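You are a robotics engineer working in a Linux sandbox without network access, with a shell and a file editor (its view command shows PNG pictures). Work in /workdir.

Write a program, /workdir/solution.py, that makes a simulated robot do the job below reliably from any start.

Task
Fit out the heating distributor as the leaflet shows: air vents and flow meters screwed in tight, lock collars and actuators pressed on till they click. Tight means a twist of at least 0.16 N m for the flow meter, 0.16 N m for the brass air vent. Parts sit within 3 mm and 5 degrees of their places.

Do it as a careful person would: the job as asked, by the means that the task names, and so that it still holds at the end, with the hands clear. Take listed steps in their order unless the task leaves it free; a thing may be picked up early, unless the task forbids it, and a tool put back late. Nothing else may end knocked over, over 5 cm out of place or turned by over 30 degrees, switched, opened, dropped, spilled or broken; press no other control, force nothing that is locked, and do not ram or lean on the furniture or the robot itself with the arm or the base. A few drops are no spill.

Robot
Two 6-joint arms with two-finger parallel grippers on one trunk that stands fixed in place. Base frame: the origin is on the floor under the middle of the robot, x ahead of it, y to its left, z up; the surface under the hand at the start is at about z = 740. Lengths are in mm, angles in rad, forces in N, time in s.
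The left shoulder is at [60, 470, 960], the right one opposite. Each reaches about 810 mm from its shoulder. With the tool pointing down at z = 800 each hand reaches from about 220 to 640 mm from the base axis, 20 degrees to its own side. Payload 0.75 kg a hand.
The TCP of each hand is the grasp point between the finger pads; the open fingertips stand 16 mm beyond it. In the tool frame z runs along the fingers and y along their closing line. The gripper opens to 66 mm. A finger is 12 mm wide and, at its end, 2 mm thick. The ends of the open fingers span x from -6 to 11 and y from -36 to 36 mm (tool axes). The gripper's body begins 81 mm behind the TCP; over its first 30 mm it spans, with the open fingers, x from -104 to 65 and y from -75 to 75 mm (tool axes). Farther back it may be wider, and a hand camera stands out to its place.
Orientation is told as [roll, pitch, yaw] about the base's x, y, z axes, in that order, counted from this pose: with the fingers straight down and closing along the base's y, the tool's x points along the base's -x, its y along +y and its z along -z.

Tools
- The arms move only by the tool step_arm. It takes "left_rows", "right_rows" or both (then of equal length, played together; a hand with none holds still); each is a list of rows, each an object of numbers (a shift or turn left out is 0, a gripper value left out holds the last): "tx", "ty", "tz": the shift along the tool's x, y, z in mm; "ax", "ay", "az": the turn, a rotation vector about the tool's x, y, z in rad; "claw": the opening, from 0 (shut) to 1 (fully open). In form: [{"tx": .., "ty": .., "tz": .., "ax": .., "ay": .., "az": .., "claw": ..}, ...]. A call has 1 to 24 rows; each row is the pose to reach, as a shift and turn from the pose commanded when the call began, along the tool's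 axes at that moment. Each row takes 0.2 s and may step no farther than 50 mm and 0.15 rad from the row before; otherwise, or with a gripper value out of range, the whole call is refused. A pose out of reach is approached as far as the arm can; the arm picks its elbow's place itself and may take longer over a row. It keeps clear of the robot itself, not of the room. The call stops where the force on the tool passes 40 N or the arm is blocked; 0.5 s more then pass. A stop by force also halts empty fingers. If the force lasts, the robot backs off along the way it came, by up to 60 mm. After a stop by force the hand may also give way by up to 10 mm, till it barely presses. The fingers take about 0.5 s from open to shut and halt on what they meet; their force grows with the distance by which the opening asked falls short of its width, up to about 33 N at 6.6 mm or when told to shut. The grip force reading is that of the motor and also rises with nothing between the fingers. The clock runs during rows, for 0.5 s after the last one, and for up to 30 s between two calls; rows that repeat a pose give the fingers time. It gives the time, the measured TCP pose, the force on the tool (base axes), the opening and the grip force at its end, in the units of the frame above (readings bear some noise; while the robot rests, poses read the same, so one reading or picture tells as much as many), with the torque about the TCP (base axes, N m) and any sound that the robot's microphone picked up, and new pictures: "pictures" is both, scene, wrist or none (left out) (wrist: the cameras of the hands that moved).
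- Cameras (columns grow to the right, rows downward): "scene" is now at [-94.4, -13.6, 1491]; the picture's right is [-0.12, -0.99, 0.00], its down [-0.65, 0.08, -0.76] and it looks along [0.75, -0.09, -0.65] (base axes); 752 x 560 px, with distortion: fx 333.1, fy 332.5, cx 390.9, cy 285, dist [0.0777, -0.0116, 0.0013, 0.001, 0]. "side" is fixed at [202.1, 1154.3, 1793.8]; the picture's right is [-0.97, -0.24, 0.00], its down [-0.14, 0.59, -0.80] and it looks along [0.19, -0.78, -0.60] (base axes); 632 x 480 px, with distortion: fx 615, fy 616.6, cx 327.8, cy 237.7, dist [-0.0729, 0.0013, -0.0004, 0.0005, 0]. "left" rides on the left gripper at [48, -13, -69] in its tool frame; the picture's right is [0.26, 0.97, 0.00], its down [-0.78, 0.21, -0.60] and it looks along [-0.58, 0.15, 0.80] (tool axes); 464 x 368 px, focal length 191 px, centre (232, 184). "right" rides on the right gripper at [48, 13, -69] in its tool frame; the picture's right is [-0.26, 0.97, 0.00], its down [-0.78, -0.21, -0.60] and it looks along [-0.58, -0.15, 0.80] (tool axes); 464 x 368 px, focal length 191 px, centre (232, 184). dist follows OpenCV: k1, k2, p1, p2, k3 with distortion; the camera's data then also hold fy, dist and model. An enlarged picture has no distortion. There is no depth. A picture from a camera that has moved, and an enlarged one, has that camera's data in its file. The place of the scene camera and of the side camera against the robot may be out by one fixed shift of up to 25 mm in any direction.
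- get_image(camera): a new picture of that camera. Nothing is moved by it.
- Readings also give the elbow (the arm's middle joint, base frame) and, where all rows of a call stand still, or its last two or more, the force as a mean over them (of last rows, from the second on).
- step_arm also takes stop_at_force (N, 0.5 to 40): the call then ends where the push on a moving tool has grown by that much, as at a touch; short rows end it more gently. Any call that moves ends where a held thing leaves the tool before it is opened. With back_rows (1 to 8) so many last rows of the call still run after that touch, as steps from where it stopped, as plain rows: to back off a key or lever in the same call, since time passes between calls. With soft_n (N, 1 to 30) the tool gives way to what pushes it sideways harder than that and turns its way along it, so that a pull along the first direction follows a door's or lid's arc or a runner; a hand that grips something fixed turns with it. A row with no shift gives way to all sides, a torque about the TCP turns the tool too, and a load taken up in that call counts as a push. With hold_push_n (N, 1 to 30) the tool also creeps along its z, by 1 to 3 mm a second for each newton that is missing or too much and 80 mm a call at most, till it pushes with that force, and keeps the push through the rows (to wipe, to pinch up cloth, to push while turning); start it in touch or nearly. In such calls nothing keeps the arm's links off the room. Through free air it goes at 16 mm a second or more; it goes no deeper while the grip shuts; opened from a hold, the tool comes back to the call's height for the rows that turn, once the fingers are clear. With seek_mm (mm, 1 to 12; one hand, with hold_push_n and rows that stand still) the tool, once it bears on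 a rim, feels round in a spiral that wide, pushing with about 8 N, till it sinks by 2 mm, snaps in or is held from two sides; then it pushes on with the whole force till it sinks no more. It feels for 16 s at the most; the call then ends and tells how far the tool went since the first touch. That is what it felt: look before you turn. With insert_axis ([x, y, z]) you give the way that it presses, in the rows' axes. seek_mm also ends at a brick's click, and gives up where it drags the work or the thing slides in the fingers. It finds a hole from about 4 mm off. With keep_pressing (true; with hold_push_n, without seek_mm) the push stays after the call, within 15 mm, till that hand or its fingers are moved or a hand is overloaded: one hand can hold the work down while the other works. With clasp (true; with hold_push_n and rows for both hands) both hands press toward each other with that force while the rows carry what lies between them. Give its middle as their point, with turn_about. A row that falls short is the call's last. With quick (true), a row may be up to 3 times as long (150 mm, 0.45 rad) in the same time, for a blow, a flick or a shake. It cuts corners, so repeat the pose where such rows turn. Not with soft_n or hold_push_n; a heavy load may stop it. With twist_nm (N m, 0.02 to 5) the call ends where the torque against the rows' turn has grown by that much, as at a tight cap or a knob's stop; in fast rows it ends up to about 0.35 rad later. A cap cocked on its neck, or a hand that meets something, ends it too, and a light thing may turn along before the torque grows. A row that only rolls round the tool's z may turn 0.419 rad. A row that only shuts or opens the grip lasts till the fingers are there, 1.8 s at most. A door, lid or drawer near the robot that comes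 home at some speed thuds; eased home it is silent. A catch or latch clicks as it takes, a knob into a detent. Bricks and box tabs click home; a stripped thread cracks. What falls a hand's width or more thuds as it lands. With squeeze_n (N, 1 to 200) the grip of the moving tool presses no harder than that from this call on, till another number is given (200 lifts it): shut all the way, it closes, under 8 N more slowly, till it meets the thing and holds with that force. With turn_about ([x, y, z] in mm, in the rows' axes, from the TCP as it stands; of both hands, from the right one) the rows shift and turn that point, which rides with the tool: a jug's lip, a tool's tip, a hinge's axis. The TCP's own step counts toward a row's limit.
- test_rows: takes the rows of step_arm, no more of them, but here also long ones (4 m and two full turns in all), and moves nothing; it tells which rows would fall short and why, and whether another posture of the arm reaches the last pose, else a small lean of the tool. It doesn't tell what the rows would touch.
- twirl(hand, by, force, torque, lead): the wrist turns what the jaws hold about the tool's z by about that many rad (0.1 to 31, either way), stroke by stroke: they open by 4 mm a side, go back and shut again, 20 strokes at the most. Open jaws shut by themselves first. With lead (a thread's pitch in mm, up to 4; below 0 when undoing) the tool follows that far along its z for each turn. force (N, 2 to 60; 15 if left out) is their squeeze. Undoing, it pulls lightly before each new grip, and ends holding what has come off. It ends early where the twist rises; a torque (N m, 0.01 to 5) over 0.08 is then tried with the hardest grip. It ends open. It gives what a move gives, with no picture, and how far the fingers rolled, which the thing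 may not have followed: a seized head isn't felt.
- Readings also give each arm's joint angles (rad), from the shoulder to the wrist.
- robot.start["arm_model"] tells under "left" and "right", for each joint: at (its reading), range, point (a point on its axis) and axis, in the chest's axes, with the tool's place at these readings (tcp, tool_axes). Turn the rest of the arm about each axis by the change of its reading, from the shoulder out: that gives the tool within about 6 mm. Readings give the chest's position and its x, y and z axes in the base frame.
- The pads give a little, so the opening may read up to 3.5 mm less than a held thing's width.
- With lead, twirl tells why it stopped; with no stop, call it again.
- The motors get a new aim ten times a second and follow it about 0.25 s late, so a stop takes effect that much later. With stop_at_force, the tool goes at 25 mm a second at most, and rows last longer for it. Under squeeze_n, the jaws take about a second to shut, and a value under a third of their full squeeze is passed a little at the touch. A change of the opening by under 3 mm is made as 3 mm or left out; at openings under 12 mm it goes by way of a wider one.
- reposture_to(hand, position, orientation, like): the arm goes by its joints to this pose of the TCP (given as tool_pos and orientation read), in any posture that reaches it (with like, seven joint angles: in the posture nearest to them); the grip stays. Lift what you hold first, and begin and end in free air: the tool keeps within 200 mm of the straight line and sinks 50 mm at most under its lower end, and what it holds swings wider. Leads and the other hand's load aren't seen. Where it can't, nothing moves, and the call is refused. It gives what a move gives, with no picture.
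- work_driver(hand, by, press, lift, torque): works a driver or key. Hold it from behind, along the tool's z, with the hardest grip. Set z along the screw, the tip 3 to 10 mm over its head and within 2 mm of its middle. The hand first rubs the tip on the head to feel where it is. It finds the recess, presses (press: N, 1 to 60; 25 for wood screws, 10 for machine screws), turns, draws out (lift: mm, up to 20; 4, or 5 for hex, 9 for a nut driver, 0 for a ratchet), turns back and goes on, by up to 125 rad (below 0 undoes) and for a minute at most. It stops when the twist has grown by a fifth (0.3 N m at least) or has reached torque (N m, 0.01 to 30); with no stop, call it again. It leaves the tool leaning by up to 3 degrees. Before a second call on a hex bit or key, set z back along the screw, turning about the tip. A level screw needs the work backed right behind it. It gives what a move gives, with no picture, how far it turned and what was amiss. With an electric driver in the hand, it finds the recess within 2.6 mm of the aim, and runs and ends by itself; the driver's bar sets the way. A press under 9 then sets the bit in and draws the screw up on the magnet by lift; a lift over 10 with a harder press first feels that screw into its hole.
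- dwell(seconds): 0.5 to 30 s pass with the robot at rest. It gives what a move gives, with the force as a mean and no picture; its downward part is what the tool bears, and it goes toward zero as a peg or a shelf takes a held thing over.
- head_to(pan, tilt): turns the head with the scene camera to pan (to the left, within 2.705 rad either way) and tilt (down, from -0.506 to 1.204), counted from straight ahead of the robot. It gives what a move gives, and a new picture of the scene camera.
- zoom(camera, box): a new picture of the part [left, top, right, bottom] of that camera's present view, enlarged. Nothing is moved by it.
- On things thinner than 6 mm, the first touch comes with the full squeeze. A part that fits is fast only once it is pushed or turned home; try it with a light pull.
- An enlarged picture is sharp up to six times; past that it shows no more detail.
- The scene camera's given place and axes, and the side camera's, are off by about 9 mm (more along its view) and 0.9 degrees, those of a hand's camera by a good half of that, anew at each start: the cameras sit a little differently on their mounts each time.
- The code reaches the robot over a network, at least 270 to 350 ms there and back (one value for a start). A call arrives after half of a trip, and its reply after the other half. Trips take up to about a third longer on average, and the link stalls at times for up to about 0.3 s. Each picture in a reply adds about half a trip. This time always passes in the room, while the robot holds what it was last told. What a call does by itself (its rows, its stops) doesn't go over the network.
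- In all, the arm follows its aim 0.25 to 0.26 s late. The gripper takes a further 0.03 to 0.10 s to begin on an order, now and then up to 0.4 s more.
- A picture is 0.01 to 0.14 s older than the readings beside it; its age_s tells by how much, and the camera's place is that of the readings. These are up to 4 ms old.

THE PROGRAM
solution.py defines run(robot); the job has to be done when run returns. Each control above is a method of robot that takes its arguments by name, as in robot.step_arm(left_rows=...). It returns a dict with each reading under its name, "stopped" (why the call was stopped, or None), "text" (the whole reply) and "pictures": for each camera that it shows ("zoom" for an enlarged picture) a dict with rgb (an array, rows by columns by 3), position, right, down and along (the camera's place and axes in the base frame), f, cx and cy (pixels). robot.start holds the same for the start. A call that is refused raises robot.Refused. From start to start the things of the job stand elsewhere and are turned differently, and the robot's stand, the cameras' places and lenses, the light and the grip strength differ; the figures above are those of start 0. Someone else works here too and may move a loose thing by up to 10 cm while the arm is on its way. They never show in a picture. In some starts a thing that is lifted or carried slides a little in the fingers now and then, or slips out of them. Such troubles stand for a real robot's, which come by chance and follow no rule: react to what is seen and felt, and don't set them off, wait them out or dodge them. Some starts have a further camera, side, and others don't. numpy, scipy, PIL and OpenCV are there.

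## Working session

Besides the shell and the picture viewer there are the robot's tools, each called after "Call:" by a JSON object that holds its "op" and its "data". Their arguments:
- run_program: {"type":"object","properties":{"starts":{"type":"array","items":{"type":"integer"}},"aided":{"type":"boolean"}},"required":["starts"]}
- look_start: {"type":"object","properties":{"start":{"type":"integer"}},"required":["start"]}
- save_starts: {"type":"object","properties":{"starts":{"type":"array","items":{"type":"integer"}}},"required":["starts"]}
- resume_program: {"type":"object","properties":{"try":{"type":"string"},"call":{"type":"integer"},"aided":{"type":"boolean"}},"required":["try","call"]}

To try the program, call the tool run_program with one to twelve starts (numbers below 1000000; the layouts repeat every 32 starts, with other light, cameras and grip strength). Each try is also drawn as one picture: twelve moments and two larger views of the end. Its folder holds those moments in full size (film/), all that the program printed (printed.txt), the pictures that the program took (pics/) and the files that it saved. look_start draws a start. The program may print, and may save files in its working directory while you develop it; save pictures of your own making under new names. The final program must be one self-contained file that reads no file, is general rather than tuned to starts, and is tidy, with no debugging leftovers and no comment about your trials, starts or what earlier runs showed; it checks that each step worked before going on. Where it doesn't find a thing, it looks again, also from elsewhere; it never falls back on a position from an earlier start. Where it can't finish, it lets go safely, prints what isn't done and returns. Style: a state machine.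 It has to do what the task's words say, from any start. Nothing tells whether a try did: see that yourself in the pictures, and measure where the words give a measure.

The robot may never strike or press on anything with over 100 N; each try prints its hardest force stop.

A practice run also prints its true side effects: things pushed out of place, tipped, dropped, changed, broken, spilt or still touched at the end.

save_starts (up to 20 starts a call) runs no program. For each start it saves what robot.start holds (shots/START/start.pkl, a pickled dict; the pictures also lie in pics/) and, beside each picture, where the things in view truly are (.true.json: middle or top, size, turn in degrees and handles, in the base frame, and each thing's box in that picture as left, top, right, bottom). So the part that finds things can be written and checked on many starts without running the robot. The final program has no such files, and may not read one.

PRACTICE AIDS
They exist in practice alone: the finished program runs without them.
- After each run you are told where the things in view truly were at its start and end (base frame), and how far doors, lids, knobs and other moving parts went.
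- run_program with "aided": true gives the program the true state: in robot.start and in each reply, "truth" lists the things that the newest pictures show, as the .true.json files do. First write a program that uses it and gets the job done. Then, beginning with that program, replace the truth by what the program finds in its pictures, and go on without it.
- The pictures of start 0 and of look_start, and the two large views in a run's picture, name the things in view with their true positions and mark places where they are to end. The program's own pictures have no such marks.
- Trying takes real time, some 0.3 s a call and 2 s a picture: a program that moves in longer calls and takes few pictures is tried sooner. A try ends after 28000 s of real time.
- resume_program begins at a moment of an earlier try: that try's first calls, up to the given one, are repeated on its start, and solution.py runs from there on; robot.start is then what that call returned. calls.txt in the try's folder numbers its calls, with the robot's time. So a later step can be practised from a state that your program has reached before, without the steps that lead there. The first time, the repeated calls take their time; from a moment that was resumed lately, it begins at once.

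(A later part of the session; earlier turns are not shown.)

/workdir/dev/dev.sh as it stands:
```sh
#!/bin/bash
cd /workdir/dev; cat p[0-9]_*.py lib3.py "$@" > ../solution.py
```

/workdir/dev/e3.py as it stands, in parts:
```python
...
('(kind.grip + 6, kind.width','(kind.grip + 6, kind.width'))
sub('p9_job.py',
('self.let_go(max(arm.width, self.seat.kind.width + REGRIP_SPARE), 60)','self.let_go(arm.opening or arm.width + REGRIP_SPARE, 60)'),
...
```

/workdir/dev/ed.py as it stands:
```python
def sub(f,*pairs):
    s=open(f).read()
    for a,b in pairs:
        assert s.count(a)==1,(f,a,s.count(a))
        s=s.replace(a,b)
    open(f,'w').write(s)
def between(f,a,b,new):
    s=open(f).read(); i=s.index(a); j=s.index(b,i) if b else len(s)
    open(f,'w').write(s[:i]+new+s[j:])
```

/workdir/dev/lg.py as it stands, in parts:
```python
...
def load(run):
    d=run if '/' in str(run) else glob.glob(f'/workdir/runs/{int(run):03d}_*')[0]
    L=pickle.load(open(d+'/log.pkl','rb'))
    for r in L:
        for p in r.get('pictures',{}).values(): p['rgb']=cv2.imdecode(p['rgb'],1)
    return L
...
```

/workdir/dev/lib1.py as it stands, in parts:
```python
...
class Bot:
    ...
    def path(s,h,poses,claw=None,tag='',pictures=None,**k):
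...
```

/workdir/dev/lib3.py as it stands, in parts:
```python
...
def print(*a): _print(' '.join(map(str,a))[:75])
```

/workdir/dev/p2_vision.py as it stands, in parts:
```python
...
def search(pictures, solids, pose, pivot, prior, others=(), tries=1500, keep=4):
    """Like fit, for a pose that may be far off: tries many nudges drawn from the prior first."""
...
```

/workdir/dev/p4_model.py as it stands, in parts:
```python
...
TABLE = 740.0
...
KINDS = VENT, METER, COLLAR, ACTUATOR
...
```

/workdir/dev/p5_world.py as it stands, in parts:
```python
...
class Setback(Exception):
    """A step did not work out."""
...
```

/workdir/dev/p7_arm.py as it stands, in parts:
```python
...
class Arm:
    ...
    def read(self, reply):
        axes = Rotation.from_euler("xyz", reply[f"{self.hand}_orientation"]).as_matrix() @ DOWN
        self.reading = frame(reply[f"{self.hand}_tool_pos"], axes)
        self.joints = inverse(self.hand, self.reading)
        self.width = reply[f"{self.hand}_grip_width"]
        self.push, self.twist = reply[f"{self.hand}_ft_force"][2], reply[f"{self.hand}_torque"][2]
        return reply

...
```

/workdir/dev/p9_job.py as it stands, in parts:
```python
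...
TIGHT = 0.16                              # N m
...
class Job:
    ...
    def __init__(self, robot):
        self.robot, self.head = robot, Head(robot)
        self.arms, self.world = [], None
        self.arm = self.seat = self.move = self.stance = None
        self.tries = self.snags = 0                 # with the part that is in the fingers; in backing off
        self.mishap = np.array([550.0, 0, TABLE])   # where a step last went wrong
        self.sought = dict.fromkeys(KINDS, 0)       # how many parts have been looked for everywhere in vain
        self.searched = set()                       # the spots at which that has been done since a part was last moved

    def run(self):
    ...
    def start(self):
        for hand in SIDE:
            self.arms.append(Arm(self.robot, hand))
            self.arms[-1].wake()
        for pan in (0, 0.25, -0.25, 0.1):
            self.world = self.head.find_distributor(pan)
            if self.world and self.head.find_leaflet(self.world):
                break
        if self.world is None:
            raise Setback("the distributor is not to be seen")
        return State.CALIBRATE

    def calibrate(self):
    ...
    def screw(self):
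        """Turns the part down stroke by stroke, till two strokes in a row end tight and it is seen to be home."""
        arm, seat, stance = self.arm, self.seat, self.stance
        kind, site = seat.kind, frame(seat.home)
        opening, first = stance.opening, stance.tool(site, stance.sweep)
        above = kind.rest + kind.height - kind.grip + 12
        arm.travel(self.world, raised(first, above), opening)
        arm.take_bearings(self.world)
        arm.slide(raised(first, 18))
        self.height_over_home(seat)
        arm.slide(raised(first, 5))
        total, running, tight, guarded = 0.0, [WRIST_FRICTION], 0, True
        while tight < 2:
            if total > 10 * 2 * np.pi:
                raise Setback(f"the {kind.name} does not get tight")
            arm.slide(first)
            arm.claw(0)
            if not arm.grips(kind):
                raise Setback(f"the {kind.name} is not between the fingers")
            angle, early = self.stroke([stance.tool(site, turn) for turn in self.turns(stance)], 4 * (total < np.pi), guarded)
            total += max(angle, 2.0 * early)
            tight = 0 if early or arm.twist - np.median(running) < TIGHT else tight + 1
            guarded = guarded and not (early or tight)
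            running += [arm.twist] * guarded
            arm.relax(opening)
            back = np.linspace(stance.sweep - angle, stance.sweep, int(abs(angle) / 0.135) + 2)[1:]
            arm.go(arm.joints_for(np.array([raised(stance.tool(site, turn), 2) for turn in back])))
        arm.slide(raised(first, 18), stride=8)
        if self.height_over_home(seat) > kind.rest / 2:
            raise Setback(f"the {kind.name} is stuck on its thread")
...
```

```bash
cd /workdir/dev; cat lib3.py; cat tr.sh tq.sh; grep -n stroke ../runs/030_start73/trace.txt | head -80
```

```text
# ======== development harness ========
import pickle, time, sys, traceback
np.set_printoptions(precision=1, suppress=True, linewidth=200)
LOG=[]; TAG=['']; OUT=[]; JOB=[None]
def out(*a): OUT.append(f"[{len(LOG)-1}] "+' '.join(str(x) for x in a))
class Spy:
    def __init__(s,robot):
        s._r=robot; s.start=robot.start; s.Refused=robot.Refused; s._rec('start',robot.start,{})
    def _rec(s,name,r,k):
        rec={a:b for a,b in r.items() if a not in('pictures','text','arm_model')}
        rec['pictures']={c:dict(p,rgb=cv2.imencode('.jpg',p['rgb'],[1,92])[1]) for c,p in r.get('pictures',{}).items()}
        rec.update(name=name,args=k,tag=TAG[0])
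        a=JOB[0] and JOB[0].arm
        if a is not None and name!='step_arm': rec['cam']=a.camera(); rec['hold']=a.hold if a.held else None; rec['mount']=a.mount(); rec['width']=a.width
        LOG.append(rec)
        if r.get('stopped') or r.get('heard'): out('   >>',(r.get('stopped') or '')[:110],r.get('heard') or '')
        for x in r:
            if 'out of reach' in x: out('   >> REACH',r[x][:80])
    def __getattr__(s,name):
        def f(**k):
            r=getattr(s._r,name)(**k); s._rec(name,r,k); return r
        return f
def toworld():
    w=JOB[0].world; flip=abs(bearing(w.distributor[:3,0]))>1.5
    return w.distributor@inv(frame((550,10,740),about(UP,np.pi)) if flip else frame((550,-10,740)))
def tru(kind,near):
    key=kind.name.split()[-1]; T=toworld()
    for r in LOG[::-1][:3]:
        c=[t for t in r.get('truth') or [] if key in t['name']]
        c=[(apply(T,[*t['centre'][:2],t['foot_top_z'][0]]),t) for t in c]
        c=[x for x in c if norm((x[0]-near)[:2])<25]
        if c: return f"TRUE d{c[0][0]-near} tilt {c[0][1]['tilt']} yaw {c[0][1]['yaw']}"
    return ''
def wrap(cls,name,after):
    f=getattr(cls,name)
    def g(self,*a,**k):
        r=f(self,*a,**k); after(self,r,*a,**k); return r
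    setattr(cls,name,g)
LAST=[None]; LASTS=[]
def keep(fn):
    def g(*a,**k):
        r=fn(*a,**k); LAST[0]=r; fn.__name__=='search' and LASTS.append(r); return r
    return g
fit=keep(fit); search=keep(search)
def ds(s): return '%s t%.2f h%.0f±%.0f m%.1f'%(s.arm.hand[0],np.arctan2(s.hold[0,2],-s.hold[2,2]),np.degrees(s.heading),np.degrees(s.sweep),s.merit) if s else 'NONE'
def lastF(a):
    r=[r for r in LOG[::-1][:8] if r['name']=='step_arm'][0]; return f"F{np.array(r[a.hand+'_ft_force'])} Tz {r[a.hand+'_torque'][2]}"
wrap(Arm,'find',lambda a,r,w,p,*x,**k: out('  find %.2f n%d'%(LAST[0].score,LAST[0].count),None if r is None else r[:3,3]-p.foot,tru(p.kind,p.foot)))
def _hold(a,r,d):
    P=a.part_pose(); h=inv(a.hold); LOG[-1]['est']=(a.held.kind.name,a.hand,P,a.camera(),toworld(),a.hold)
    out('  hold %.2f'%max(f.score for f in LASTS[-2:]),'w',a.width,'tip',apply(a.hold,TIP),'tilt',np.degrees(P[:2,2]),tru(a.held.kind,P[:3,3]))
wrap(Arm,'check_hold',_hold)
_learn=Arm.learn
def learn(a,p,solids,*x):
    T=a.tool(); r=_learn(a,p,solids,*x)
    if len(solids)>10: out('  bearings',r,'%.2f n%d'%(LAST[0].score,LAST[0].count),(a.tool()-T)[:3,3])
    return r
Arm.learn=learn
wrap(Job,'lower',lambda j,r,p,at,d: out('  lower',r,j.arm.part_pose()[:3,3]-p.rest,'to',d,lastF(j.arm)))
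wrap(Arm,'bear',lambda a,r,path,*x,**k: len(path)==19 and x and out('  circle',a.part_pose()[:3,3]-JOB[0].move.place.rest,lastF(a)))
wrap(Arm,'settle',lambda a,r,g: out('  settled',gap(g,a.tool())[:3]))
wrap(Job,'stroke',lambda j,r,poses,push,guarded: out('  stroke %.0f'%np.degrees(r[0]),r[1],0.2 if guarded else 0.3,'w',j.arm.width,lastF(j.arm),gap(poses[-1],j.arm.tool())[:3]))
wrap(Job,'height_over_home',lambda j,r,s: out('  height %.1f'%r,tru(s.kind,s.home)))
wrap(Job,'choose',lambda j,r: r is State.PICK and out('  move',j.move.part.kind.name,j.move.part.foot,ds(j.move.stance),'->',j.move.place.rest,'' if j.move.place.axes[2,2]>.9 else 'LYING','%.1f'%j.move.merit))
wrap(Job,'fastening',lambda j,r: out('  fasten',ds(j.stance)))
wrap(Job,'survey',lambda j,r: out('  loose',' '.join(p.kind.name.split()[-1][:3]+'*'*(not p.upright)+str(p.foot[:2].round().astype(int)) for p in j.world.loose),'block',j.world.block is not None))
wrap(Job,'start',lambda j,r: out('  dist',j.world.distributor[:2,3],'leaflet',None if j.world.leaflet is None else j.world.leaflet[:2,3]))
wrap(Arm,'claw',lambda a,r,o: TAG[0]=='pick' and o==0 and out('  closed',a.width,lastF(a)))
_route=Arm.route; _travel=Arm.travel; _go=Arm.go
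def go(a,path,*x,**k):
    fr=sys._getframe(1)
    if fr.f_code.co_name=='travel' and fr.f_locals.get('path') is path and fr.f_locals['room']<12: out('  TIGHTWAY %.0f ends %.0f'%(fr.f_locals['room'],fr.f_locals['ends']))
    return _go(a,path,*x,**k)
Arm.go=go
_follow=Arm.follow
def follow(a,path,*x,**k):
    r=_follow(a,path,*x,**k)
    if TAG[0]=='press' and len(path)==2 and isinstance(path,list): out('  push',lastF(a),a.tool()[:3,3]-JOB[0].seat.home)
    return r
Arm.follow=follow
_spot=spot_anyhow
def spot_anyhow(pic,cam,w,kind,c,rad,g):
    s,p=_spot(pic,cam,w,kind,c,rad,g); LOG[-1]['anyhow']=(kind.name,c,rad,cam,snapshot(JOB[0]),pic.hidden.copy())
    out('  anyhow',kind.name,c[:2].round(),rad,'%.2f'%s,*(('at',p.middle.round(),'tilt %.0f'%np.degrees(np.arccos(min(1,p.pose[2,2]))),'az %.0f'%np.degrees(bearing(p.pose[:3,2])),tru2(p)) if p else ()))
    return s,p
def tru2(p):
    key=p.kind.name.split()[-1]; T=toworld()
    c=[(apply(T,t['centre'])-p.middle,t['tilt']) for t in LOG[-1].get('truth') or [] if key in t['name']]
    return 'TRUE d%s tilt %s'%min(c,key=lambda x:norm(x[0])) if c else ''
def staged(name):
    f=getattr(Job,name)
    def g(self):
        TAG[0]=name; t=[r['time'] for r in LOG if 'time' in r][-1]
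        out(name.upper(),'t=%.0f'%t,'cpu=%.0f'%time.process_time())
        if name in('choose','put','screw','press','pick'):
            r=self.robot; hr=self.head.robot; self.robot=self.head.robot=None
            for a in self.arms: a.robot=None
            views=[self.head.view]+[a.view for a in self.arms]
            for v in views: v.rgb=v.smooth=None
            try: LOG[-1].setdefault('jobs',{})[name]=snapshot(self)
            finally:
                self.robot=self.head.robot=r
                for a in self.arms: a.robot=r
        try: return f(self)
        except Setback as e: out('  SETBACK',e); raise
    setattr(Job,name,g)
def snapshot(j):
    w=j.world; P=lambda p: p and (p.kind.name,p.pose.copy(),p.sunk)
    return dict(dist=w.distributor,leaflet=w.leaflet,block=w.block,loose=[P(p) for p in w.loose],seats=[(P(s.part),s.done) for s in w.seats],camera=j.head.camera,
        arms=[{k:(v.copy() if hasattr(v,'copy') else v) for k,v in vars(a).items() if k not in('robot','view','held')} for a in j.arms])
for st in State:
    if st is not State.END: staged(st.name.lower())
def run(robot):
    JOB[0]=Job(Spy(robot))
    try: JOB[0].run()
    except Exception: out(traceback.format_exc()); raise
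    finally:
        pickle.dump(LOG,open('log.pkl','wb')); open('trace.txt','w').write('\n'.join(OUT)+'\n')

_print=print
def print(*a): _print(' '.join(map(str,a))[:75])
#!/bin/bash
# tr.sh run from to [grep -v pattern]
awk -v a=$2 -v b=$3 '{k=substr($1,2)+0; if(k<a||k>b) next} /stroke/{n++; if(n>1 && $4=="False" && $5=="0.2") next} !/stroke/{n=0} /torque grew|CHOOSE|SURVEY/{next} {print}' /workdir/runs/$1/trace.txt | grep -Ev "${4:-zzzz}" | sed 's/  */ /g; s/; the commanded.*//; s/ yaw.*//' | cut -c1-150
#!/bin/bash
# short trace of a run: drops, setbacks, moves and good hand finds
awk -v a=${2:-0} -v b=${3:-99999} '{k=substr($1,2)+0; if(k<a||k>b) next} /SETBACK forced/{next} /anyhow/{ if($0 !~ / 16 0\./) {n++; next} } /DROP|SETBACK|  move |anyhow|LOOK_AROUND|LAY_DOWN|REACH|TIGHTWAY|Trace|Error|pop/{ if(n>1) printf "(%d looks) ",n; n=0; print}' /workdir/runs/$1/trace.txt | sed 's/  */ /g; s/\[ /[/g; s/; the commanded.*//; s/ (the readings.*//; s/±0//; s/stopped in row [0-9]* ([a-z]* hand): //; s/\([0-9][0-9]\)\.[0-9]*\([] ]\)/\1\2/g; s/air vent/vent/; s/flow meter/meter/; s/lock collar/collar/' | cut -c1-130
48:[97]   stroke 100 False 0.2 w 31.5 F[-13.  -10.9   2.7] Tz 0.12 [-0.2 -0.1  0.9]
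55:[108]   stroke 99 False 0.2 w 31.5 F[-12.5 -10.2   4.8] Tz 0.13 [ 0.7 -0.1 -0.7]
56:[113]   stroke 101 False 0.2 w 31.5 F[-14.5 -12.2   3.5] Tz 0.13 [ 0.3 -0.1 -0.5]
57:[118]   stroke 101 False 0.2 w 31.7 F[-13.6 -12.   -0.6] Tz 0.11 [ 1.3 -0.4  0.1]
58:[123]   stroke 100 False 0.2 w 31.5 F[-15.1 -12.6   0. ] Tz 0.13 [ 0.6 -0.3  0.6]
59:[128]   stroke 100 False 0.2 w 31.5 F[-15.9 -12.2   0.1] Tz 0.12 [ 0.6 -0.3  0.8]
60:[133]   stroke 100 False 0.2 w 31.7 F[-13.1 -12.1  -1.3] Tz 0.09 [ 0.5 -0.1 -2.3]
61:[138]   stroke 100 False 0.2 w 31.5 F[-13.8 -12.3  -0.3] Tz 0.15 [ 0.3 -0.3  0.3]
62:[143]   stroke 100 False 0.2 w 31.7 F[-14.4 -12.4   1.3] Tz 0.15 [ 1.3 -0.7  1.1]
63:[148]   stroke 100 False 0.2 w 31.5 F[-17.1 -14.3   1.5] Tz 0.11 [ 0.2 -0.2  0.9]
64:[153]   stroke 100 False 0.2 w 31.7 F[-15.3 -11.9   0.4] Tz 0.09 [ 1.2 -0.5  0.7]
65:[158]   stroke 101 False 0.2 w 31.7 F[-13.2 -11.5   0.6] Tz 0.12 [ 1.2 -0.7  1. ]
66:[163]   stroke 100 False 0.2 w 31.5 F[-13.2 -13.2   0.5] Tz 0.14 [ 1.5 -0.6  1.3]
67:[168]   stroke 99 False 0.2 w 31.5 F[-11.8 -12.1  -0.1] Tz 0.13 [ 1.6 -0.7  0.4]
69:[173]   stroke 16 True 0.2 w 31.5 F[-11.1  -3.4  -3.8] Tz -0.36 [-0.1 -2.   0.1]
70:[178]   stroke 99 False 0.3 w 31.7 F[-15.1 -13.6   1.1] Tz 0.3 [ 0.8 -0.2  2.3]
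71:[183]   stroke 98 False 0.3 w 31.7 F[-15.2 -14.6   0. ] Tz 0.43 [ 0.3 -0.2  0.2]
113:[251]   stroke 99 False 0.2 w 31.5 F[-10.4 -10.4   5.6] Tz 0.12 [-0.2 -0.1  1.5]
120:[262]   stroke 99 False 0.2 w 31.5 F[-5.7 -8.2  4.6] Tz 0.17 [ 0.  -0.2 -1.4]
121:[267]   stroke 100 False 0.2 w 31.5 F[-10.1 -10.    2.9] Tz 0.16 [ 1.2 -0.4 -0.5]
122:[272]   stroke 100 False 0.2 w 31.5 F[-10.1 -10.6   0.9] Tz 0.12 [ 0.8 -0.3  0.7]
123:[277]   stroke 99 False 0.2 w 31.7 F[-7.5 -8.8 -0.1] Tz 0.11 [ 1.3 -0.4  0.3]
124:[282]   stroke 100 False 0.2 w 31.5 F[-8.2 -8.5  0.8] Tz 0.08 [ 0.7 -0.3  0.6]
125:[287]   stroke 100 False 0.2 w 31.7 F[-3.9 -8.   0. ] Tz 0.1 [ 1.6 -0.8 -0.6]
126:[292]   stroke 100 False 0.2 w 31.5 F[ -9.5 -10.3   1.4] Tz 0.14 [ 0.8 -0.6 -0.4]
127:[297]   stroke 100 False 0.2 w 31.7 F[-7.4 -9.8 -0.1] Tz 0.16 [ 0.7 -0.4 -0.7]
128:[302]   stroke 99 False 0.2 w 31.7 F[-5.1 -7.   0.7] Tz 0.11 [ 1.8 -0.9  1.1]
129:[307]   stroke 100 False 0.2 w 31.5 F[-5.2 -8.1 -0.2] Tz 0.1 [ 0.8 -0.4  0.1]
130:[312]   stroke 99 False 0.2 w 31.7 F[ -8.7 -10.8   0.4] Tz 0.08 [ 0.5 -0.3 -0.5]
131:[317]   stroke 99 False 0.2 w 31.5 F[ -7.2 -10.5   0.1] Tz 0.09 [ 0.4 -0.1  0.2]
132:[322]   stroke 100 False 0.2 w 31.5 F[-5.7 -7.6  0.4] Tz 0.14 [ 2.3 -0.7  1.3]
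134:[327]   stroke 22 True 0.2 w 31.7 F[-3.1  0.1 -5.5] Tz -0.31 [ 0.6 -1.8 -0.2]
135:[332]   stroke 98 False 0.3 w 31.7 F[ -7.9 -10.    0.3] Tz 0.56 [ 0.4 -0.2  1.1]
136:[337]   stroke 98 False 0.3 w 31.7 F[ -8.5 -10.1   3.2] Tz 0.64 [ 1.1 -0.3  1. ]
159:[372]   stroke 51 False 0.2 w 24.3 F[-11.9  12.2   4.1] Tz 0.13 [-0.2 -0.4  0.3]
166:[383]   stroke 51 False 0.2 w 24.3 F[-12.4  13.9   7.3] Tz 0.07 [ 0.1  0.4 -1.9]
167:[388]   stroke 51 False 0.2 w 24.3 F[-11.4  10.5   4.3] Tz 0.15 [-0.1 -0.2 -2.2]
168:[393]   stroke 50 False 0.2 w 24.3 F[-11.9  11.7   4.5] Tz 0.09 [-0.4  0.2 -2.3]
169:[398]   stroke 50 False 0.2 w 24.3 F[-7.6  5.1  3. ] Tz 0.15 [ 0.  -1.1 -1.2]
170:[403]   stroke 50 False 0.2 w 24.3 F[-10.7   9.8  -0.9] Tz 0.12 [-0.5 -0.  -2.1]
171:[408]   stroke 50 False 0.2 w 24.3 F[-9.9 10.2  1.5] Tz 0.15 [-0.1 -0.3  0.4]
172:[413]   stroke 50 False 0.2 w 24.3 F[-11.9  12.5   1. ] Tz 0.11 [-0.3  0.1 -1.9]
173:[418]   stroke 50 False 0.2 w 24.3 F[-8.4  7.6 -1.6] Tz 0.1 [-0.6  0.3 -1.5]
174:[423]   stroke 51 False 0.2 w 24.3 F[-12.5  13.1   3.5] Tz 0.15 [-0.3 -0.1  0.4]
175:[428]   stroke 50 False 0.2 w 24.3 F[-12.8  12.1   1. ] Tz 0.09 [-0.5  0.1 -1.7]
176:[433]   stroke 50 False 0.2 w 24.3 F[-13.   13.4   2.7] Tz 0.12 [-0.1  0.1 -1.2]
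177:[438]   stroke 50 False 0.2 w 24.3 F[-16.3  17.2   1.8] Tz 0.09 [ 0.1  0.  -1.6]
178:[443]   stroke 50 False 0.2 w 24.3 F[-8.7  9.4 -0.1] Tz 0.09 [-0.2 -0.2 -0.8]
179:[448]   stroke 51 False 0.2 w 24.3 F[-13.3  12.4   0.4] Tz 0.12 [-0.4  0.3 -2.5]
180:[453]   stroke 51 False 0.2 w 24.3 F[-14.8  14.5  -0.4] Tz 0.09 [-0.5  1.5 -4.9]
181:[458]   stroke 51 False 0.2 w 24.3 F[-11.7  10.    1.5] Tz 0.1 [-0.  -0.5  0.3]
182:[463]   stroke 51 False 0.2 w 24.3 F[-12.3  13.1   1. ] Tz 0.11 [-0.2  0.3 -1.9]
183:[468]   stroke 51 False 0.2 w 24.3 F[-10.4   9.6   0.1] Tz 0.15 [-0.1 -0.3 -1.2]
184:[473]   stroke 50 False 0.2 w 24.2 F[-11.7  12.1   1.7] Tz 0.12 [-0.5  0.1 -0.3]
185:[478]   stroke 50 False 0.2 w 24.5 F[-7.7  6.3 -2.4] Tz 0.16 [-0.5  0.3 -1.9]
186:[483]   stroke 50 False 0.2 w 24.3 F[-10.6   9.1  -2.4] Tz 0.13 [-0.3  0.2 -2.8]
187:[488]   stroke 50 False 0.2 w 24.3 F[-9.5  7.7  0.4] Tz 0.12 [-0.4 -0.3  0.1]
188:[493]   stroke 50 False 0.2 w 24.3 F[-7.9  5.3 -0.5] Tz 0.1 [-0.6 -0.5 -1.7]
189:[498]   stroke 51 False 0.2 w 24.3 F[-14.9  15.1   2.2] Tz 0.11 [-0.1  0.5 -2.7]
190:[503]   stroke 50 False 0.2 w 24.3 F[-14.3  13.9   2.2] Tz 0.11 [-0.3  0.5 -1.9]
191:[508]   stroke 50 False 0.2 w 24.3 F[-15.2  14.4   3.2] Tz 0.14 [-0.1 -0.4  1.1]
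193:[513]   stroke 8 True 0.2 w 24.6 F[-5.8 10.3 -4.4] Tz -0.22 [-5.1 -0.1 -5. ]
194:[518]   stroke 49 False 0.3 w 24.5 F[-12.4  10.9  -3.1] Tz 0.29 [-0.8  1.8 -5.4]
195:[523]   stroke 49 False 0.3 w 24.3 F[-11.4  10.2   0.9] Tz 0.31 [-0.4 -0.2  0.3]
218:[558]   stroke 70 False 0.2 w 24.3 F[-14.4  12.6   6.2] Tz 0.11 [ 0.1 -0.5  0.5]
225:[569]   stroke 70 False 0.2 w 24.2 F[-12.9  10.2   1.7] Tz 0.14 [ 0.1 -0.4 -2.8]
226:[574]   stroke 70 False 0.2 w 24.3 F[-13.   12.    5.6] Tz 0.09 [ 0.1 -0.2  1. ]
227:[579]   stroke 70 False 0.2 w 24.3 F[-12.3  10.1   4.4] Tz 0.08 [ 0.3 -0.2 -0.9]
228:[584]   stroke 70 False 0.2 w 24.3 F[-14.2  12.    0.8] Tz 0.1 [ 0.2  0.  -0.2]
229:[589]   stroke 70 False 0.2 w 24.3 F[-13.2  11.1  -0.2] Tz 0.05 [ 0.1  0.8 -1.7]
230:[594]   stroke 70 False 0.2 w 24.3 F[-12.6  10.9  -1.1] Tz 0.07 [-0.1  0.  -1.5]
231:[599]   stroke 70 False 0.2 w 24.5 F[-13.8  11.2   0.6] Tz 0.1 [ 0.1  0.3 -0.5]
232:[604]   stroke 70 False 0.2 w 24.5 F[-14.1  12.7  -0.4] Tz 0.12 [ 0.2  0.2 -1.8]
233:[609]   stroke 70 False 0.2 w 24.3 F[-11.7   9.7  -0.3] Tz 0.12 [ 0.1 -0.2 -0.4]
234:[614]   stroke 70 False 0.2 w 24.3 F[-13.5  11.2   0. ] Tz 0.12 [ 0.2 -0.4  0.7]
235:[619]   stroke 70 False 0.2 w 24.3 F[-14.7  13.8  -0.6] Tz 0.11 [ 0.1  1.6 -3.3]
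236:[624]   stroke 70 False 0.2 w 24.3 F[-12.7  10.9  -3.7] Tz 0.1 [-0.1  0.8 -3.5]
237:[629]   stroke 70 False 0.2 w 24.5 F[-15.7  13.5   0.6] Tz 0.08 [ 0.2  0.4 -0.5]
238:[634]   stroke 70 False 0.2 w 24.3 F[-17.5  14.8  -3.1] Tz 0.1 [-0.1  2.3 -4.6]
239:[639]   stroke 71 False 0.2 w 24.3 F[-12.7  11.1   0.5] Tz 0.07 [ 0.1  0.3 -1.7]
```

```bash
cd /workdir/dev; cat > h5.py <<'E'
import sys,glob,re,pickle
import numpy as np
def seqs(d):
    T=open(d+'/trace.txt').read().split('\n'); L=pickle.load(open(d+'/log.pkl','rb'))
    cur=None
    for l in T:
        if '] SCREW' in l: cur=[]
        elif cur is not None and 'stroke' in l: cur.append((int(l[1:l.index(']')]),float(re.search(r'Tz (\S+)',l)[1]),float(l.split()[2]),l.split()[3]))
        elif cur and '] SURVEY' in l:
            i=cur[-1][0]
            h='left' if 'left_rows' in L[i]['args'] else 'right'; p=np.array(L[i][h+'_tool_pos'])
            c=[t for t in L[i]['truth'] if ('vent' in t['name'] or 'meter' in t['name']) and t['centre'][2]>840]
            t=min(c,key=lambda t:np.hypot(*(np.array(t['centre'][:2])-p[:2]))); site=np.array(t['centre'][:2])
            def yaw(k):
                c=[t for t in L[k].get('truth') or [] if ('vent' in t['name'] or 'meter' in t['name']) and np.hypot(*(np.array(t['centre'][:2])-site))<3]
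                return c[0]['yaw'] if c else np.nan
            w=lambda a:(a+180)%360-180
            yield t['name'][-5:],np.median([c[1] for c in cur[:-2]]),[(c[2],c[3][0],c[1],w(yaw(c[0])-yaw(c[0]-1)),w(yaw(c[0]+2)-yaw(c[0]))) for c in cur]
            cur=None
if __name__=='__main__':
  for d in sorted(sum((glob.glob('/workdir/runs/%s*'%a) for a in sys.argv[1:]),[])):
    for n,run,s in seqs(d):
        if abs(s[-1][3])>2 or abs(s[-2][3])>2: print(d[-12:],n,'run %.2f'%run,' | '.join('%.0f%s %.2f part %.0f/%.0f'%x for x in s[-5:]))
E
python3 h5.py 029_ 030_
```

```text
029_start162  vent run 0.18 100F 0.16 part -100/-1 | 100F 0.18 part -100/0 | 99F 0.15 part -99/-1 | 98F 0.68 part -62/0 | 98F 0.75 part 0/0
029_start162  vent run 0.15 101F 0.17 part -100/-1 | 100F 0.27 part -99/0 | 14T -0.28 part -15/0 | 98F 0.49 part -8/0 | 98F 0.53 part 0/0
029_start162 meter run 0.11 20F 0.12 part -21/0 | 20F 0.13 part -20/-1 | 20F 0.12 part -20/0 | 20F 0.32 part -20/0 | 19F 0.43 part -11/0
029_start162 meter run 0.16 39F 0.22 part -40/0 | 40F 0.12 part -41/0 | 41F 0.16 part -40/0 | 40F 0.37 part -36/0 | 39F 0.68 part -13/0
029_start162 meter run 0.15 71F 0.16 part -71/0 | 70F 0.16 part -70/0 | 18T -0.31 part -17/0 | 68F 0.47 part -12/0 | 69F 0.51 part 0/0
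/029_start32  vent run 0.17 101F 0.19 part -101/0 | 100F 0.28 part -99/0 | 17T -0.37 part -18/0 | 98F 0.47 part -3/0 | 98F 0.51 part 0/0
/029_start32 meter run 0.13 40F 0.15 part -40/0 | 40F 0.11 part -40/-1 | 40F 0.17 part -40/0 | 40F 0.37 part -39/0 | 39F 0.51 part -11/1
/029_start32 meter run 0.11 70F 0.10 part -71/0 | 70F 0.20 part -70/0 | 14T -0.31 part -14/0 | 69F 0.55 part -5/0 | 68F 0.57 part 0/0
/029_start32 meter run 0.11 100F 0.12 part -100/0 | 100F 0.11 part -100/0 | 25T -0.26 part -25/0 | 98F 0.65 part -10/0 | 99F 0.52 part 0/0
/029_start33  vent run 0.12 101F 0.10 part -100/0 | 100F 0.22 part -101/0 | 17T -0.43 part -17/0 | 99F 0.58 part -6/0 | 99F 0.53 part 0/0
/029_start33  vent run 0.10 100F 0.10 part -101/0 | 99F 0.14 part -100/0 | 19T -0.38 part -19/0 | 99F 0.50 part -9/0 | 99F 0.51 part 0/0
/029_start33 meter run 0.15 70F 0.12 part -70/0 | 70F 0.15 part -70/0 | 25T -0.15 part -26/0 | 69F 0.54 part -20/0 | 69F 0.53 part 0/0
/029_start33 meter run 0.14 100F 0.14 part -99/-1 | 100F 0.12 part -99/0 | 20T -0.22 part -20/0 | 99F 0.50 part -15/0 | 99F 0.53 part 0/0
/029_start37  vent run 0.14 100F 0.11 part -100/0 | 100F 0.16 part -100/0 | 22T -0.41 part -22/0 | 98F 0.60 part -9/1 | 97F 0.49 part -1/1
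/029_start37  vent run 0.14 99F 0.14 part -99/0 | 100F 0.14 part -100/-1 | 99F 0.12 part -99/0 | 98F 0.51 part -36/0 | 98F 0.50 part 0/0
/029_start37 meter run 0.10 50F 0.10 part -50/0 | 50F 0.10 part -50/0 | 49F 0.10 part -50/0 | 49F 0.28 part -50/0 | 49F 0.49 part -16/0
/029_start37 meter run 0.14 100F 0.12 part -100/0 | 100F 0.16 part -100/0 | 100F 0.15 part -100/-1 | 99F 0.47 part -44/1 | 100F 0.39 part -1/1
/029_start38  vent run 0.08 100F 0.07 part -100/0 | 99F 0.08 part -100/0 | 99F 0.10 part -99/0 | 98F 0.33 part -30/0 | 99F 0.29 part 0/0
/029_start38 meter run 0.14 51F 0.09 part -50/-1 | 50F 0.14 part -50/0 | 50F 0.30 part -49/0 | 49F 0.52 part -15/0 | 49F 0.49 part 0/0
/029_start38 meter run 0.11 70F 0.10 part -70/0 | 70F 0.18 part -70/0 | 12T -0.34 part -13/0 | 68F 0.56 part -9/0 | 69F 0.61 part 0/0
/029_start38 meter run 0.13 99F 0.14 part -99/0 | 100F 0.12 part -100/0 | 100F 0.12 part -100/0 | 99F 0.37 part -37/0 | 99F 0.42 part 0/0
/029_start39  vent run 0.24 100F 0.26 part -100/0 | 99F 0.27 part -99/0 | 18T -0.41 part -18/0 | 98F 0.82 part -5/1 | 98F 0.74 part 0/1
/029_start39  vent run 0.21 100F 0.23 part -100/-1 | 100F 0.21 part -100/0 | 23T -0.25 part -23/0 | 99F 0.66 part -9/0 | 98F 0.64 part 0/0
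/029_start39 meter run 0.13 71F 0.11 part -70/0 | 70F 0.13 part -71/0 | 70F 0.10 part -70/0 | 70F 0.33 part -69/0 | 69F 0.60 part -11/0
/029_start39 meter run 0.10 71F 0.10 part -71/0 | 70F 0.08 part -70/0 | 70F 0.10 part -70/0 | 70F 0.58 part -30/0 | 69F 0.59 part 0/0
/029_start39 meter run 0.15 101F 0.12 part -100/0 | 101F 0.21 part -101/0 | 19T -0.34 part -19/0 | 99F 0.48 part -9/0 | 99F 0.31 part 0/0
/029_start40  vent run 0.11 100F 0.08 part -101/0 | 100F 0.10 part -99/-1 | 28T -0.39 part -28/0 | 98F 0.44 part -7/0 | 98F 0.52 part 0/0
/029_start40 meter run 0.15 69F 0.12 part -68/0 | 69F 0.17 part -69/-1 | 69F 0.15 part -68/0 | 68F 0.58 part -52/0 | 68F 0.64 part 0/0
/029_start40 meter run 0.15 100F 0.13 part -99/0 | 99F 0.15 part -99/0 | 100F 0.15 part -100/1 | 99F 0.55 part -69/0 | 99F 0.49 part 0/0
/029_start41  vent run 0.12 100F 0.15 part -100/0 | 100F 0.12 part -100/0 | 16T -0.38 part -16/0 | 98F 0.49 part -10/0 | 98F 0.47 part 0/0
/029_start41  vent run 0.11 100F 0.11 part -99/0 | 99F 0.09 part -100/-1 | 25T -0.36 part -24/0 | 98F 0.65 part -10/0 | 98F 0.63 part 0/0
/029_start41 meter run 0.11 50F 0.13 part -50/0 | 50F 0.15 part -50/0 | 50F 0.11 part -50/0 | 50F 0.36 part -49/0 | 49F 0.28 part -6/0
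/029_start41 meter run 0.11 70F 0.09 part -70/-1 | 70F 0.19 part -69/-1 | 12T -0.29 part -13/0 | 68F 0.54 part -9/0 | 68F 0.61 part 0/0
/029_start41 meter run 0.16 100F 0.16 part -100/-1 | 100F 0.17 part -99/0 | 26T -0.23 part -27/0 | 99F 0.59 part -10/0 | 98F 0.58 part 0/0
/029_start42  vent run 0.13 99F 0.16 part -99/-1 | 100F 0.11 part -100/-1 | 21T -0.38 part -21/0 | 99F 0.57 part -8/0 | 98F 0.55 part 0/0
/029_start42 meter run 0.14 51F 0.14 part -50/0 | 50F 0.14 part -50/0 | 50F 0.23 part -50/0 | 49F 0.53 part -21/0 | 49F 0.58 part 0/0
/029_start42 meter run 0.12 70F 0.05 part -70/0 | 70F 0.12 part -70/-1 | 13T -0.29 part -13/0 | 68F 0.57 part -14/0 | 69F 0.53 part 0/0
/029_start42 meter run 0.15 100F 0.15 part -99/0 | 99F 0.16 part -99/-1 | 99F 0.12 part -98/0 | 98F 0.45 part -37/0 | 99F 0.41 part 0/0
/029_start76  vent run 0.10 101F 0.14 part -100/0 | 101F 0.15 part -100/-1 | 14T -0.36 part -14/0 | 99F 0.35 part -8/0 | 99F 0.35 part 0/0
/029_start76  vent run 0.09 100F 0.07 part -100/0 | 99F 0.17 part -99/-1 | 15T -0.38 part -15/0 | 98F 0.40 part -6/0 | 98F 0.41 part 0/0
/029_start76 meter run 0.14 50F 0.16 part -50/0 | 50F 0.18 part -49/0 | 17T -0.33 part -17/0 | 48F 0.48 part -9/0 | 49F 0.49 part 0/0
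/029_start76 meter run 0.11 69F 0.14 part -70/0 | 70F 0.10 part -70/0 | 15T -0.30 part -15/0 | 68F 0.65 part -13/1 | 69F 0.54 part -1/1
/029_start76 meter run 0.14 100F 0.12 part -100/0 | 100F 0.16 part -99/0 | 20T -0.24 part -21/0 | 98F 0.60 part -13/0 | 98F 0.62 part 0/0
/029_start77 meter run 0.12 71F 0.16 part -71/0 | 71F 0.22 part -71/0 | 14T -0.35 part -14/0 | 69F 0.60 part -8/0 | 69F 0.53 part 0/0
/029_start77 meter run 0.11 70F 0.11 part -70/0 | 69F 0.16 part -68/0 | 14T -0.30 part -14/0 | 69F 0.47 part -11/0 | 69F 0.50 part 0/0
/029_start77 meter run 0.10 100F 0.12 part -99/0 | 100F 0.07 part -99/0 | 26T -0.25 part -25/0 | 99F 0.58 part -11/0 | 99F 0.57 part 0/0
/029_start78  vent run 0.13 100F 0.13 part -100/0 | 101F 0.24 part -101/0 | 15T -0.30 part -16/0 | 98F 0.54 part -7/0 | 98F 0.53 part 0/0
/029_start78  vent run 0.11 100F 0.11 part -100/0 | 100F 0.09 part -100/0 | 48T -0.30 part -29/0 | 99F 0.53 part -4/0 | 98F 0.55 part 0/0
/029_start78 meter run 0.11 50F 0.11 part -50/0 | 50F 0.08 part -50/0 | 50F 0.15 part -50/0 | 50F 0.40 part -23/0 | 49F 0.42 part 0/0
/029_start78 meter run 0.09 70F 0.11 part -70/0 | 70F 0.20 part -70/0 | 14T -0.35 part -14/0 | 68F 0.44 part -6/0 | 69F 0.51 part 0/0
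030_start162  vent run 0.13 100F 0.17 part -100/-1 | 100F 0.12 part -100/0 | 48T -0.25 part -47/0 | 99F 0.50 part -9/0 | 99F 0.50 part 0/0
030_start162  vent run 0.13 100F 0.13 part -100/0 | 100F 0.11 part -101/0 | 25T -0.30 part -24/0 | 98F 0.45 part -14/0 | 98F 0.51 part 0/0
030_start162 meter run 0.11 20F 0.13 part -21/0 | 20F 0.13 part -20/0 | 20F 0.17 part -20/0 | 20F 0.27 part -17/0 | 20F 0.39 part -12/0
030_start162 meter run 0.15 40F 0.11 part -40/0 | 39F 0.19 part -39/-1 | 39F 0.18 part -39/0 | 39F 0.39 part -35/0 | 39F 0.57 part -13/0
030_start162 meter run 0.15 70F 0.14 part -69/-1 | 70F 0.22 part -69/0 | 15T -0.39 part -16/0 | 68F 0.42 part -7/0 | 68F 0.46 part 0/0
030_start171  vent run 0.13 101F 0.10 part -101/0 | 100F 0.09 part -100/-1 | 101F 0.12 part -101/0 | 99F 0.53 part -58/0 | 99F 0.55 part 0/0
030_start171  vent run 0.12 70F 0.13 part -70/-1 | 70F 0.10 part -71/0 | 21T -0.20 part -20/0 | 68F 0.56 part -16/0 | 69F 0.55 part 0/0
030_start171 meter run 0.12 20F 0.09 part -21/0 | 20F 0.27 part -20/0 | 9T -0.33 part -9/0 | 20F 0.37 part -7/0 | 19F 0.41 part 0/0
030_start171 meter run 0.11 29F 0.08 part -29/1 | 29F 0.08 part -29/1 | 29F 0.12 part -32/0 | 29F 0.30 part -27/0 | 29F 0.37 part -11/0
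030_start171 meter run 0.13 49F 0.11 part -49/0 | 49F 0.15 part -49/0 | 50F 0.15 part -49/0 | 49F 0.37 part -46/0 | 49F 0.44 part -10/0
030_start194  vent run 0.15 100F 0.18 part -99/0 | 98F 0.18 part -99/0 | 35T -0.30 part -34/0 | 98F 0.53 part -13/0 | 98F 0.53 part 0/0
030_start194 meter run 0.13 20F 0.11 part -20/-1 | 20F 0.17 part -20/0 | 14T -0.28 part -14/0 | 19F 0.55 part -8/0 | 19F 0.50 part 0/0
030_start194 meter run 0.15 41F 0.19 part -40/0 | 41F 0.13 part -41/0 | 41F 0.19 part -41/0 | 41F 0.32 part -41/0 | 41F 0.46 part -13/0
030_start194 meter run 0.15 71F 0.18 part -70/-1 | 71F 0.14 part -70/-1 | 19T -0.36 part -18/0 | 69F 0.43 part -10/0 | 69F 0.34 part 0/0
/030_start69  vent run 0.14 100F 0.11 part -101/0 | 100F 0.15 part -101/0 | 16T -0.39 part -15/0 | 99F 0.48 part -10/0 | 98F 0.47 part 0/0
/030_start69  vent run 0.15 99F 0.16 part -98/0 | 100F 0.12 part -101/0 | 100F 0.11 part -100/0 | 99F 0.50 part -35/0 | 99F 0.48 part 0/0
/030_start69 meter run 0.11 50F 0.10 part -50/0 | 50F 0.13 part -49/0 | 49F 0.12 part -49/-1 | 49F 0.45 part -27/0 | 49F 0.49 part -1/0
/030_start69 meter run 0.14 99F 0.15 part -100/0 | 99F 0.12 part -99/0 | 34T -0.25 part -34/0 | 99F 0.47 part -7/0 | 99F 0.42 part 0/0
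/030_start70  vent run 0.11 100F 0.09 part -100/-1 | 100F 0.15 part -100/0 | 21T -0.31 part -22/0 | 98F 0.64 part -3/0 | 98F 0.56 part 0/0
/030_start70  vent run 0.09 100F 0.09 part -100/0 | 100F 0.10 part -100/0 | 23T -0.39 part -22/0 | 98F 0.43 part -10/0 | 98F 0.43 part -1/0
/030_start70 meter run 0.13 50F 0.15 part -50/0 | 50F 0.12 part -50/0 | 51F 0.13 part -50/0 | 50F 0.40 part -50/0 | 49F 0.44 part -8/0
/030_start70 meter run 0.11 70F 0.10 part -70/0 | 70F 0.17 part -70/0 | 13T -0.29 part -13/0 | 68F 0.41 part -13/0 | 69F 0.46 part 0/0
/030_start70 meter run 0.16 99F 0.12 part -99/0 | 99F 0.13 part -99/-1 | 100F 0.12 part -100/0 | 99F 0.53 part -69/0 | 99F 0.44 part 0/0
/030_start71  vent run 0.15 101F 0.15 part -101/0 | 100F 0.11 part -100/0 | 25T -0.30 part -26/0 | 98F 0.56 part -7/0 | 98F 0.54 part 0/0
/030_start71 meter run 0.14 70F 0.10 part -70/-1 | 70F 0.14 part -71/0 | 30T -0.26 part -29/0 | 68F 0.59 part -12/0 | 69F 0.50 part 0/0
/030_start72  vent run 0.12 100F 0.11 part -101/0 | 100F 0.13 part -101/0 | 38T -0.25 part -37/0 | 98F 0.50 part -15/0 | 99F 0.55 part 0/0
/030_start72  vent run 0.11 101F 0.11 part -101/0 | 99F 0.13 part -99/0 | 16T -0.39 part -15/0 | 97F 0.61 part -10/0 | 98F 0.58 part 0/0
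/030_start72 meter run 0.12 51F 0.14 part -50/0 | 50F 0.11 part -50/-1 | 49F 0.11 part -49/0 | 50F 0.28 part -50/0 | 49F 0.55 part -17/0
/030_start72 meter run 0.14 100F 0.09 part -100/0 | 100F 0.10 part -100/0 | 46T -0.24 part -46/0 | 98F 0.53 part -12/0 | 99F 0.63 part 0/0
/030_start73  vent run 0.12 100F 0.14 part -100/0 | 99F 0.13 part -100/0 | 16T -0.36 part -16/0 | 99F 0.30 part -10/0 | 98F 0.43 part 0/0
/030_start73  vent run 0.11 99F 0.09 part -99/0 | 100F 0.14 part -100/0 | 22T -0.31 part -21/0 | 98F 0.56 part -10/0 | 98F 0.64 part 0/0
/030_start73 meter run 0.11 50F 0.11 part -50/0 | 50F 0.14 part -50/0 | 8T -0.22 part -3/0 | 49F 0.29 part -48/0 | 49F 0.31 part -16/0
/030_start73 meter run 0.10 70F 0.05 part -69/-1 | 70F 0.15 part -69/0 | 12T -0.24 part -12/0 | 69F 0.40 part -10/0 | 69F 0.41 part 0/0
/030_start73 meter run 0.11 100F 0.16 part -100/0 | 100F 0.13 part -100/0 | 22T -0.29 part -22/0 | 99F 0.49 part -9/0 | 99F 0.53 part 0/0
/030_start74  vent run 0.11 100F 0.17 part -100/0 | 100F 0.14 part -101/0 | 18T -0.39 part -17/0 | 99F 0.45 part -10/0 | 99F 0.45 part 0/0
/030_start74 meter run 0.13 49F 0.12 part -49/0 | 50F 0.15 part -50/0 | 15T -0.29 part -15/0 | 49F 0.50 part -10/0 | 50F 0.48 part 0/0
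/030_start74 meter run 0.09 70F 0.12 part -70/0 | 70F 0.24 part -70/0 | 10T -0.35 part -9/0 | 68F 0.53 part -9/0 | 69F 0.52 part 0/0
/030_start74 meter run 0.12 100F 0.15 part -99/-1 | 100F 0.13 part -100/0 | 18T -0.23 part -18/0 | 99F 0.46 part -17/0 | 98F 0.49 part 0/0
/030_start79  vent run 0.11 100F 0.13 part -100/0 | 100F 0.11 part -101/0 | 16T -0.37 part -16/0 | 97F 0.52 part -10/0 | 98F 0.53 part 0/0
/030_start79  vent run 0.12 100F 0.13 part -99/-1 | 100F 0.15 part -100/0 | 36T -0.33 part -36/0 | 98F 0.45 part -8/0 | 98F 0.50 part 0/0
/030_start79 meter run 0.18 99F 0.16 part -100/0 | 99F 0.19 part -98/0 | 30T -0.25 part -30/0 | 99F 0.56 part -12/0 | 100F 0.54 part 0/0
/030_start80  vent run 0.15 101F 0.12 part -101/0 | 101F 0.26 part -101/0 | 16T -0.37 part -16/0 | 97F 0.51 part -3/0 | 98F 0.52 part 0/0
/030_start80  vent run 0.12 99F 0.08 part -100/0 | 99F 0.15 part -100/0 | 26T -0.32 part -26/0 | 99F 0.58 part -10/0 | 98F 0.66 part 0/0
/030_start80 meter run 0.13 100F 0.14 part -99/0 | 99F 0.15 part -99/0 | 27T -0.31 part -28/0 | 99F 0.34 part -9/0 | 99F 0.35 part 0/0
/030_start81  vent run 0.11 100F 0.13 part -100/0 | 100F 0.13 part -101/0 | 16T -0.33 part -17/1 | 98F 0.38 part -11/1 | 99F 0.39 part -1/1
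/030_start81  vent run 0.12 99F 0.10 part -99/0 | 99F 0.12 part -100/0 | 39T -0.27 part -38/0 | 100F 0.33 part -12/0 | 99F 0.32 part 0/0
/030_start81 meter run 0.18 100F 0.16 part -99/-1 | 101F 0.15 part -101/0 | 101F 0.18 part -100/0 | 99F 0.61 part -56/0 | 100F 0.62 part 0/0
```

```bash
cd /workdir/dev; mkdir -p bak5; cp p[0-9]_*.py bak5/; cat > /tmp/e.py <<'E'
import sys; sys.path.insert(0,'/workdir/dev')
from ed import *
sub('p9_job.py',
('"""Turns the part down stroke by stroke, till two strokes in a row end tight and it is seen to be home."""','"""Turns the part down stroke by stroke, till three strokes have ended tight and it is seen to be home."""'),
('while tight < 2:','while tight < 3:'),
('tight = 0 if early or arm.twist - np.median(running) < TIGHT else tight + 1','tight = max(0, tight + (-1 if early or arm.twist - np.median(running) < TIGHT else 1))'),
('''        self.tries = self.snags = 0                 # with the part that is in the fingers; in backing off
        self.mishap = np.array([550.0, 0, TABLE])   # where a step last went wrong
        self.sought = dict.fromkeys(KINDS, 0)       # how many parts have been looked for everywhere in vain
        self.searched = set()                       # the spots at which that has been done since a part was last moved
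''','''        self.tries = self.snags = 0             # with the part that is in the fingers; in backing off
        self.mishap = None                      # where a part is most likely to have got lost
        self.sought = dict.fromkeys(KINDS, 0)   # how many parts have been looked for everywhere in vain
        self.searched = set()                   # the spots at which that has been done since a part was last moved
'''),
('''            raise Setback("the distributor is not to be seen")
''','''            raise Setback("the distributor is not to be seen")
        self.mishap = self.world.distributor[:3, 3]
'''))
s=open('p0_base.py').read()
open('p0_base.py','w').write('''"""Fits out the heating distributor: air vents, flow meters, lock collars, actuators, in the leaflet's order.

The scene camera finds the distributor and the parts by fitting models to their edges. The hands' cameras correct the
arms' readings against the distributor, and show each part before it is gripped and while it is held. The state machine
is the class Job, at the end of this file.
"""

'''+s)
E
python3 /tmp/e.py; cat p[0-9]_*.py > /tmp/clean.py; python3 - <<'E'
import ast,collections,re
src=open('/tmp/clean.py').read(); t=ast.parse(src)
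cnt=collections.Counter(re.findall(r'[A-Za-z_][A-Za-z_0-9]*',src))
names=set()
for n in ast.walk(t):
    if isinstance(n,(ast.FunctionDef,ast.ClassDef)): names.add(n.name)
    if isinstance(n,ast.Name) and isinstance(n.ctx,ast.Store): names.add(n.id)
    if isinstance(n,ast.Attribute) and isinstance(n.ctx,ast.Store): names.add(n.attr)
    if isinstance(n,ast.alias): names.add((n.asname or n.name))
print('once:',[n for n in names if cnt[n]<2])
for f in ast.walk(t):
    if isinstance(f,ast.FunctionDef):
        st={n.id for n in ast.walk(f) if isinstance(n,ast.Name) and isinstance(n.ctx,ast.Store)}|{a.arg for a in f.args.args}
        ld={n.id for n in ast.walk(f) if isinstance(n,ast.Name) and isinstance(n.ctx,ast.Load)}
        u=st-ld-{'_','self'}
        if u: print(f.name,u)
ld={n.attr for n in ast.walk(t) if isinstance(n,ast.Attribute) and isinstance(n.ctx,ast.Load)}
print('attrs never read',{n.attr for n in ast.walk(t) if isinstance(n,ast.Attribute) and isinstance(n.ctx,ast.Store)}-ld)
print('looks',[k for k in re.findall(r'"([a-z ]+)": \(',src) if src.count('"%s"'%k)<2])
print('long',[(i+1,len(l)) for i,l in enumerate(src.split('\n')) if len(l)>135])
E
./dev.sh; ls ../runs | tail -3
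```

```text
once: ['calibrate', 'screw', 'recover', 'finish', 'choose', '__post_init__', 'look_around', 'examine']
attrs never read set()
looks []
long [(827, 141), (1351, 136), (1467, 142)]
030_start79
030_start80
030_start81
```

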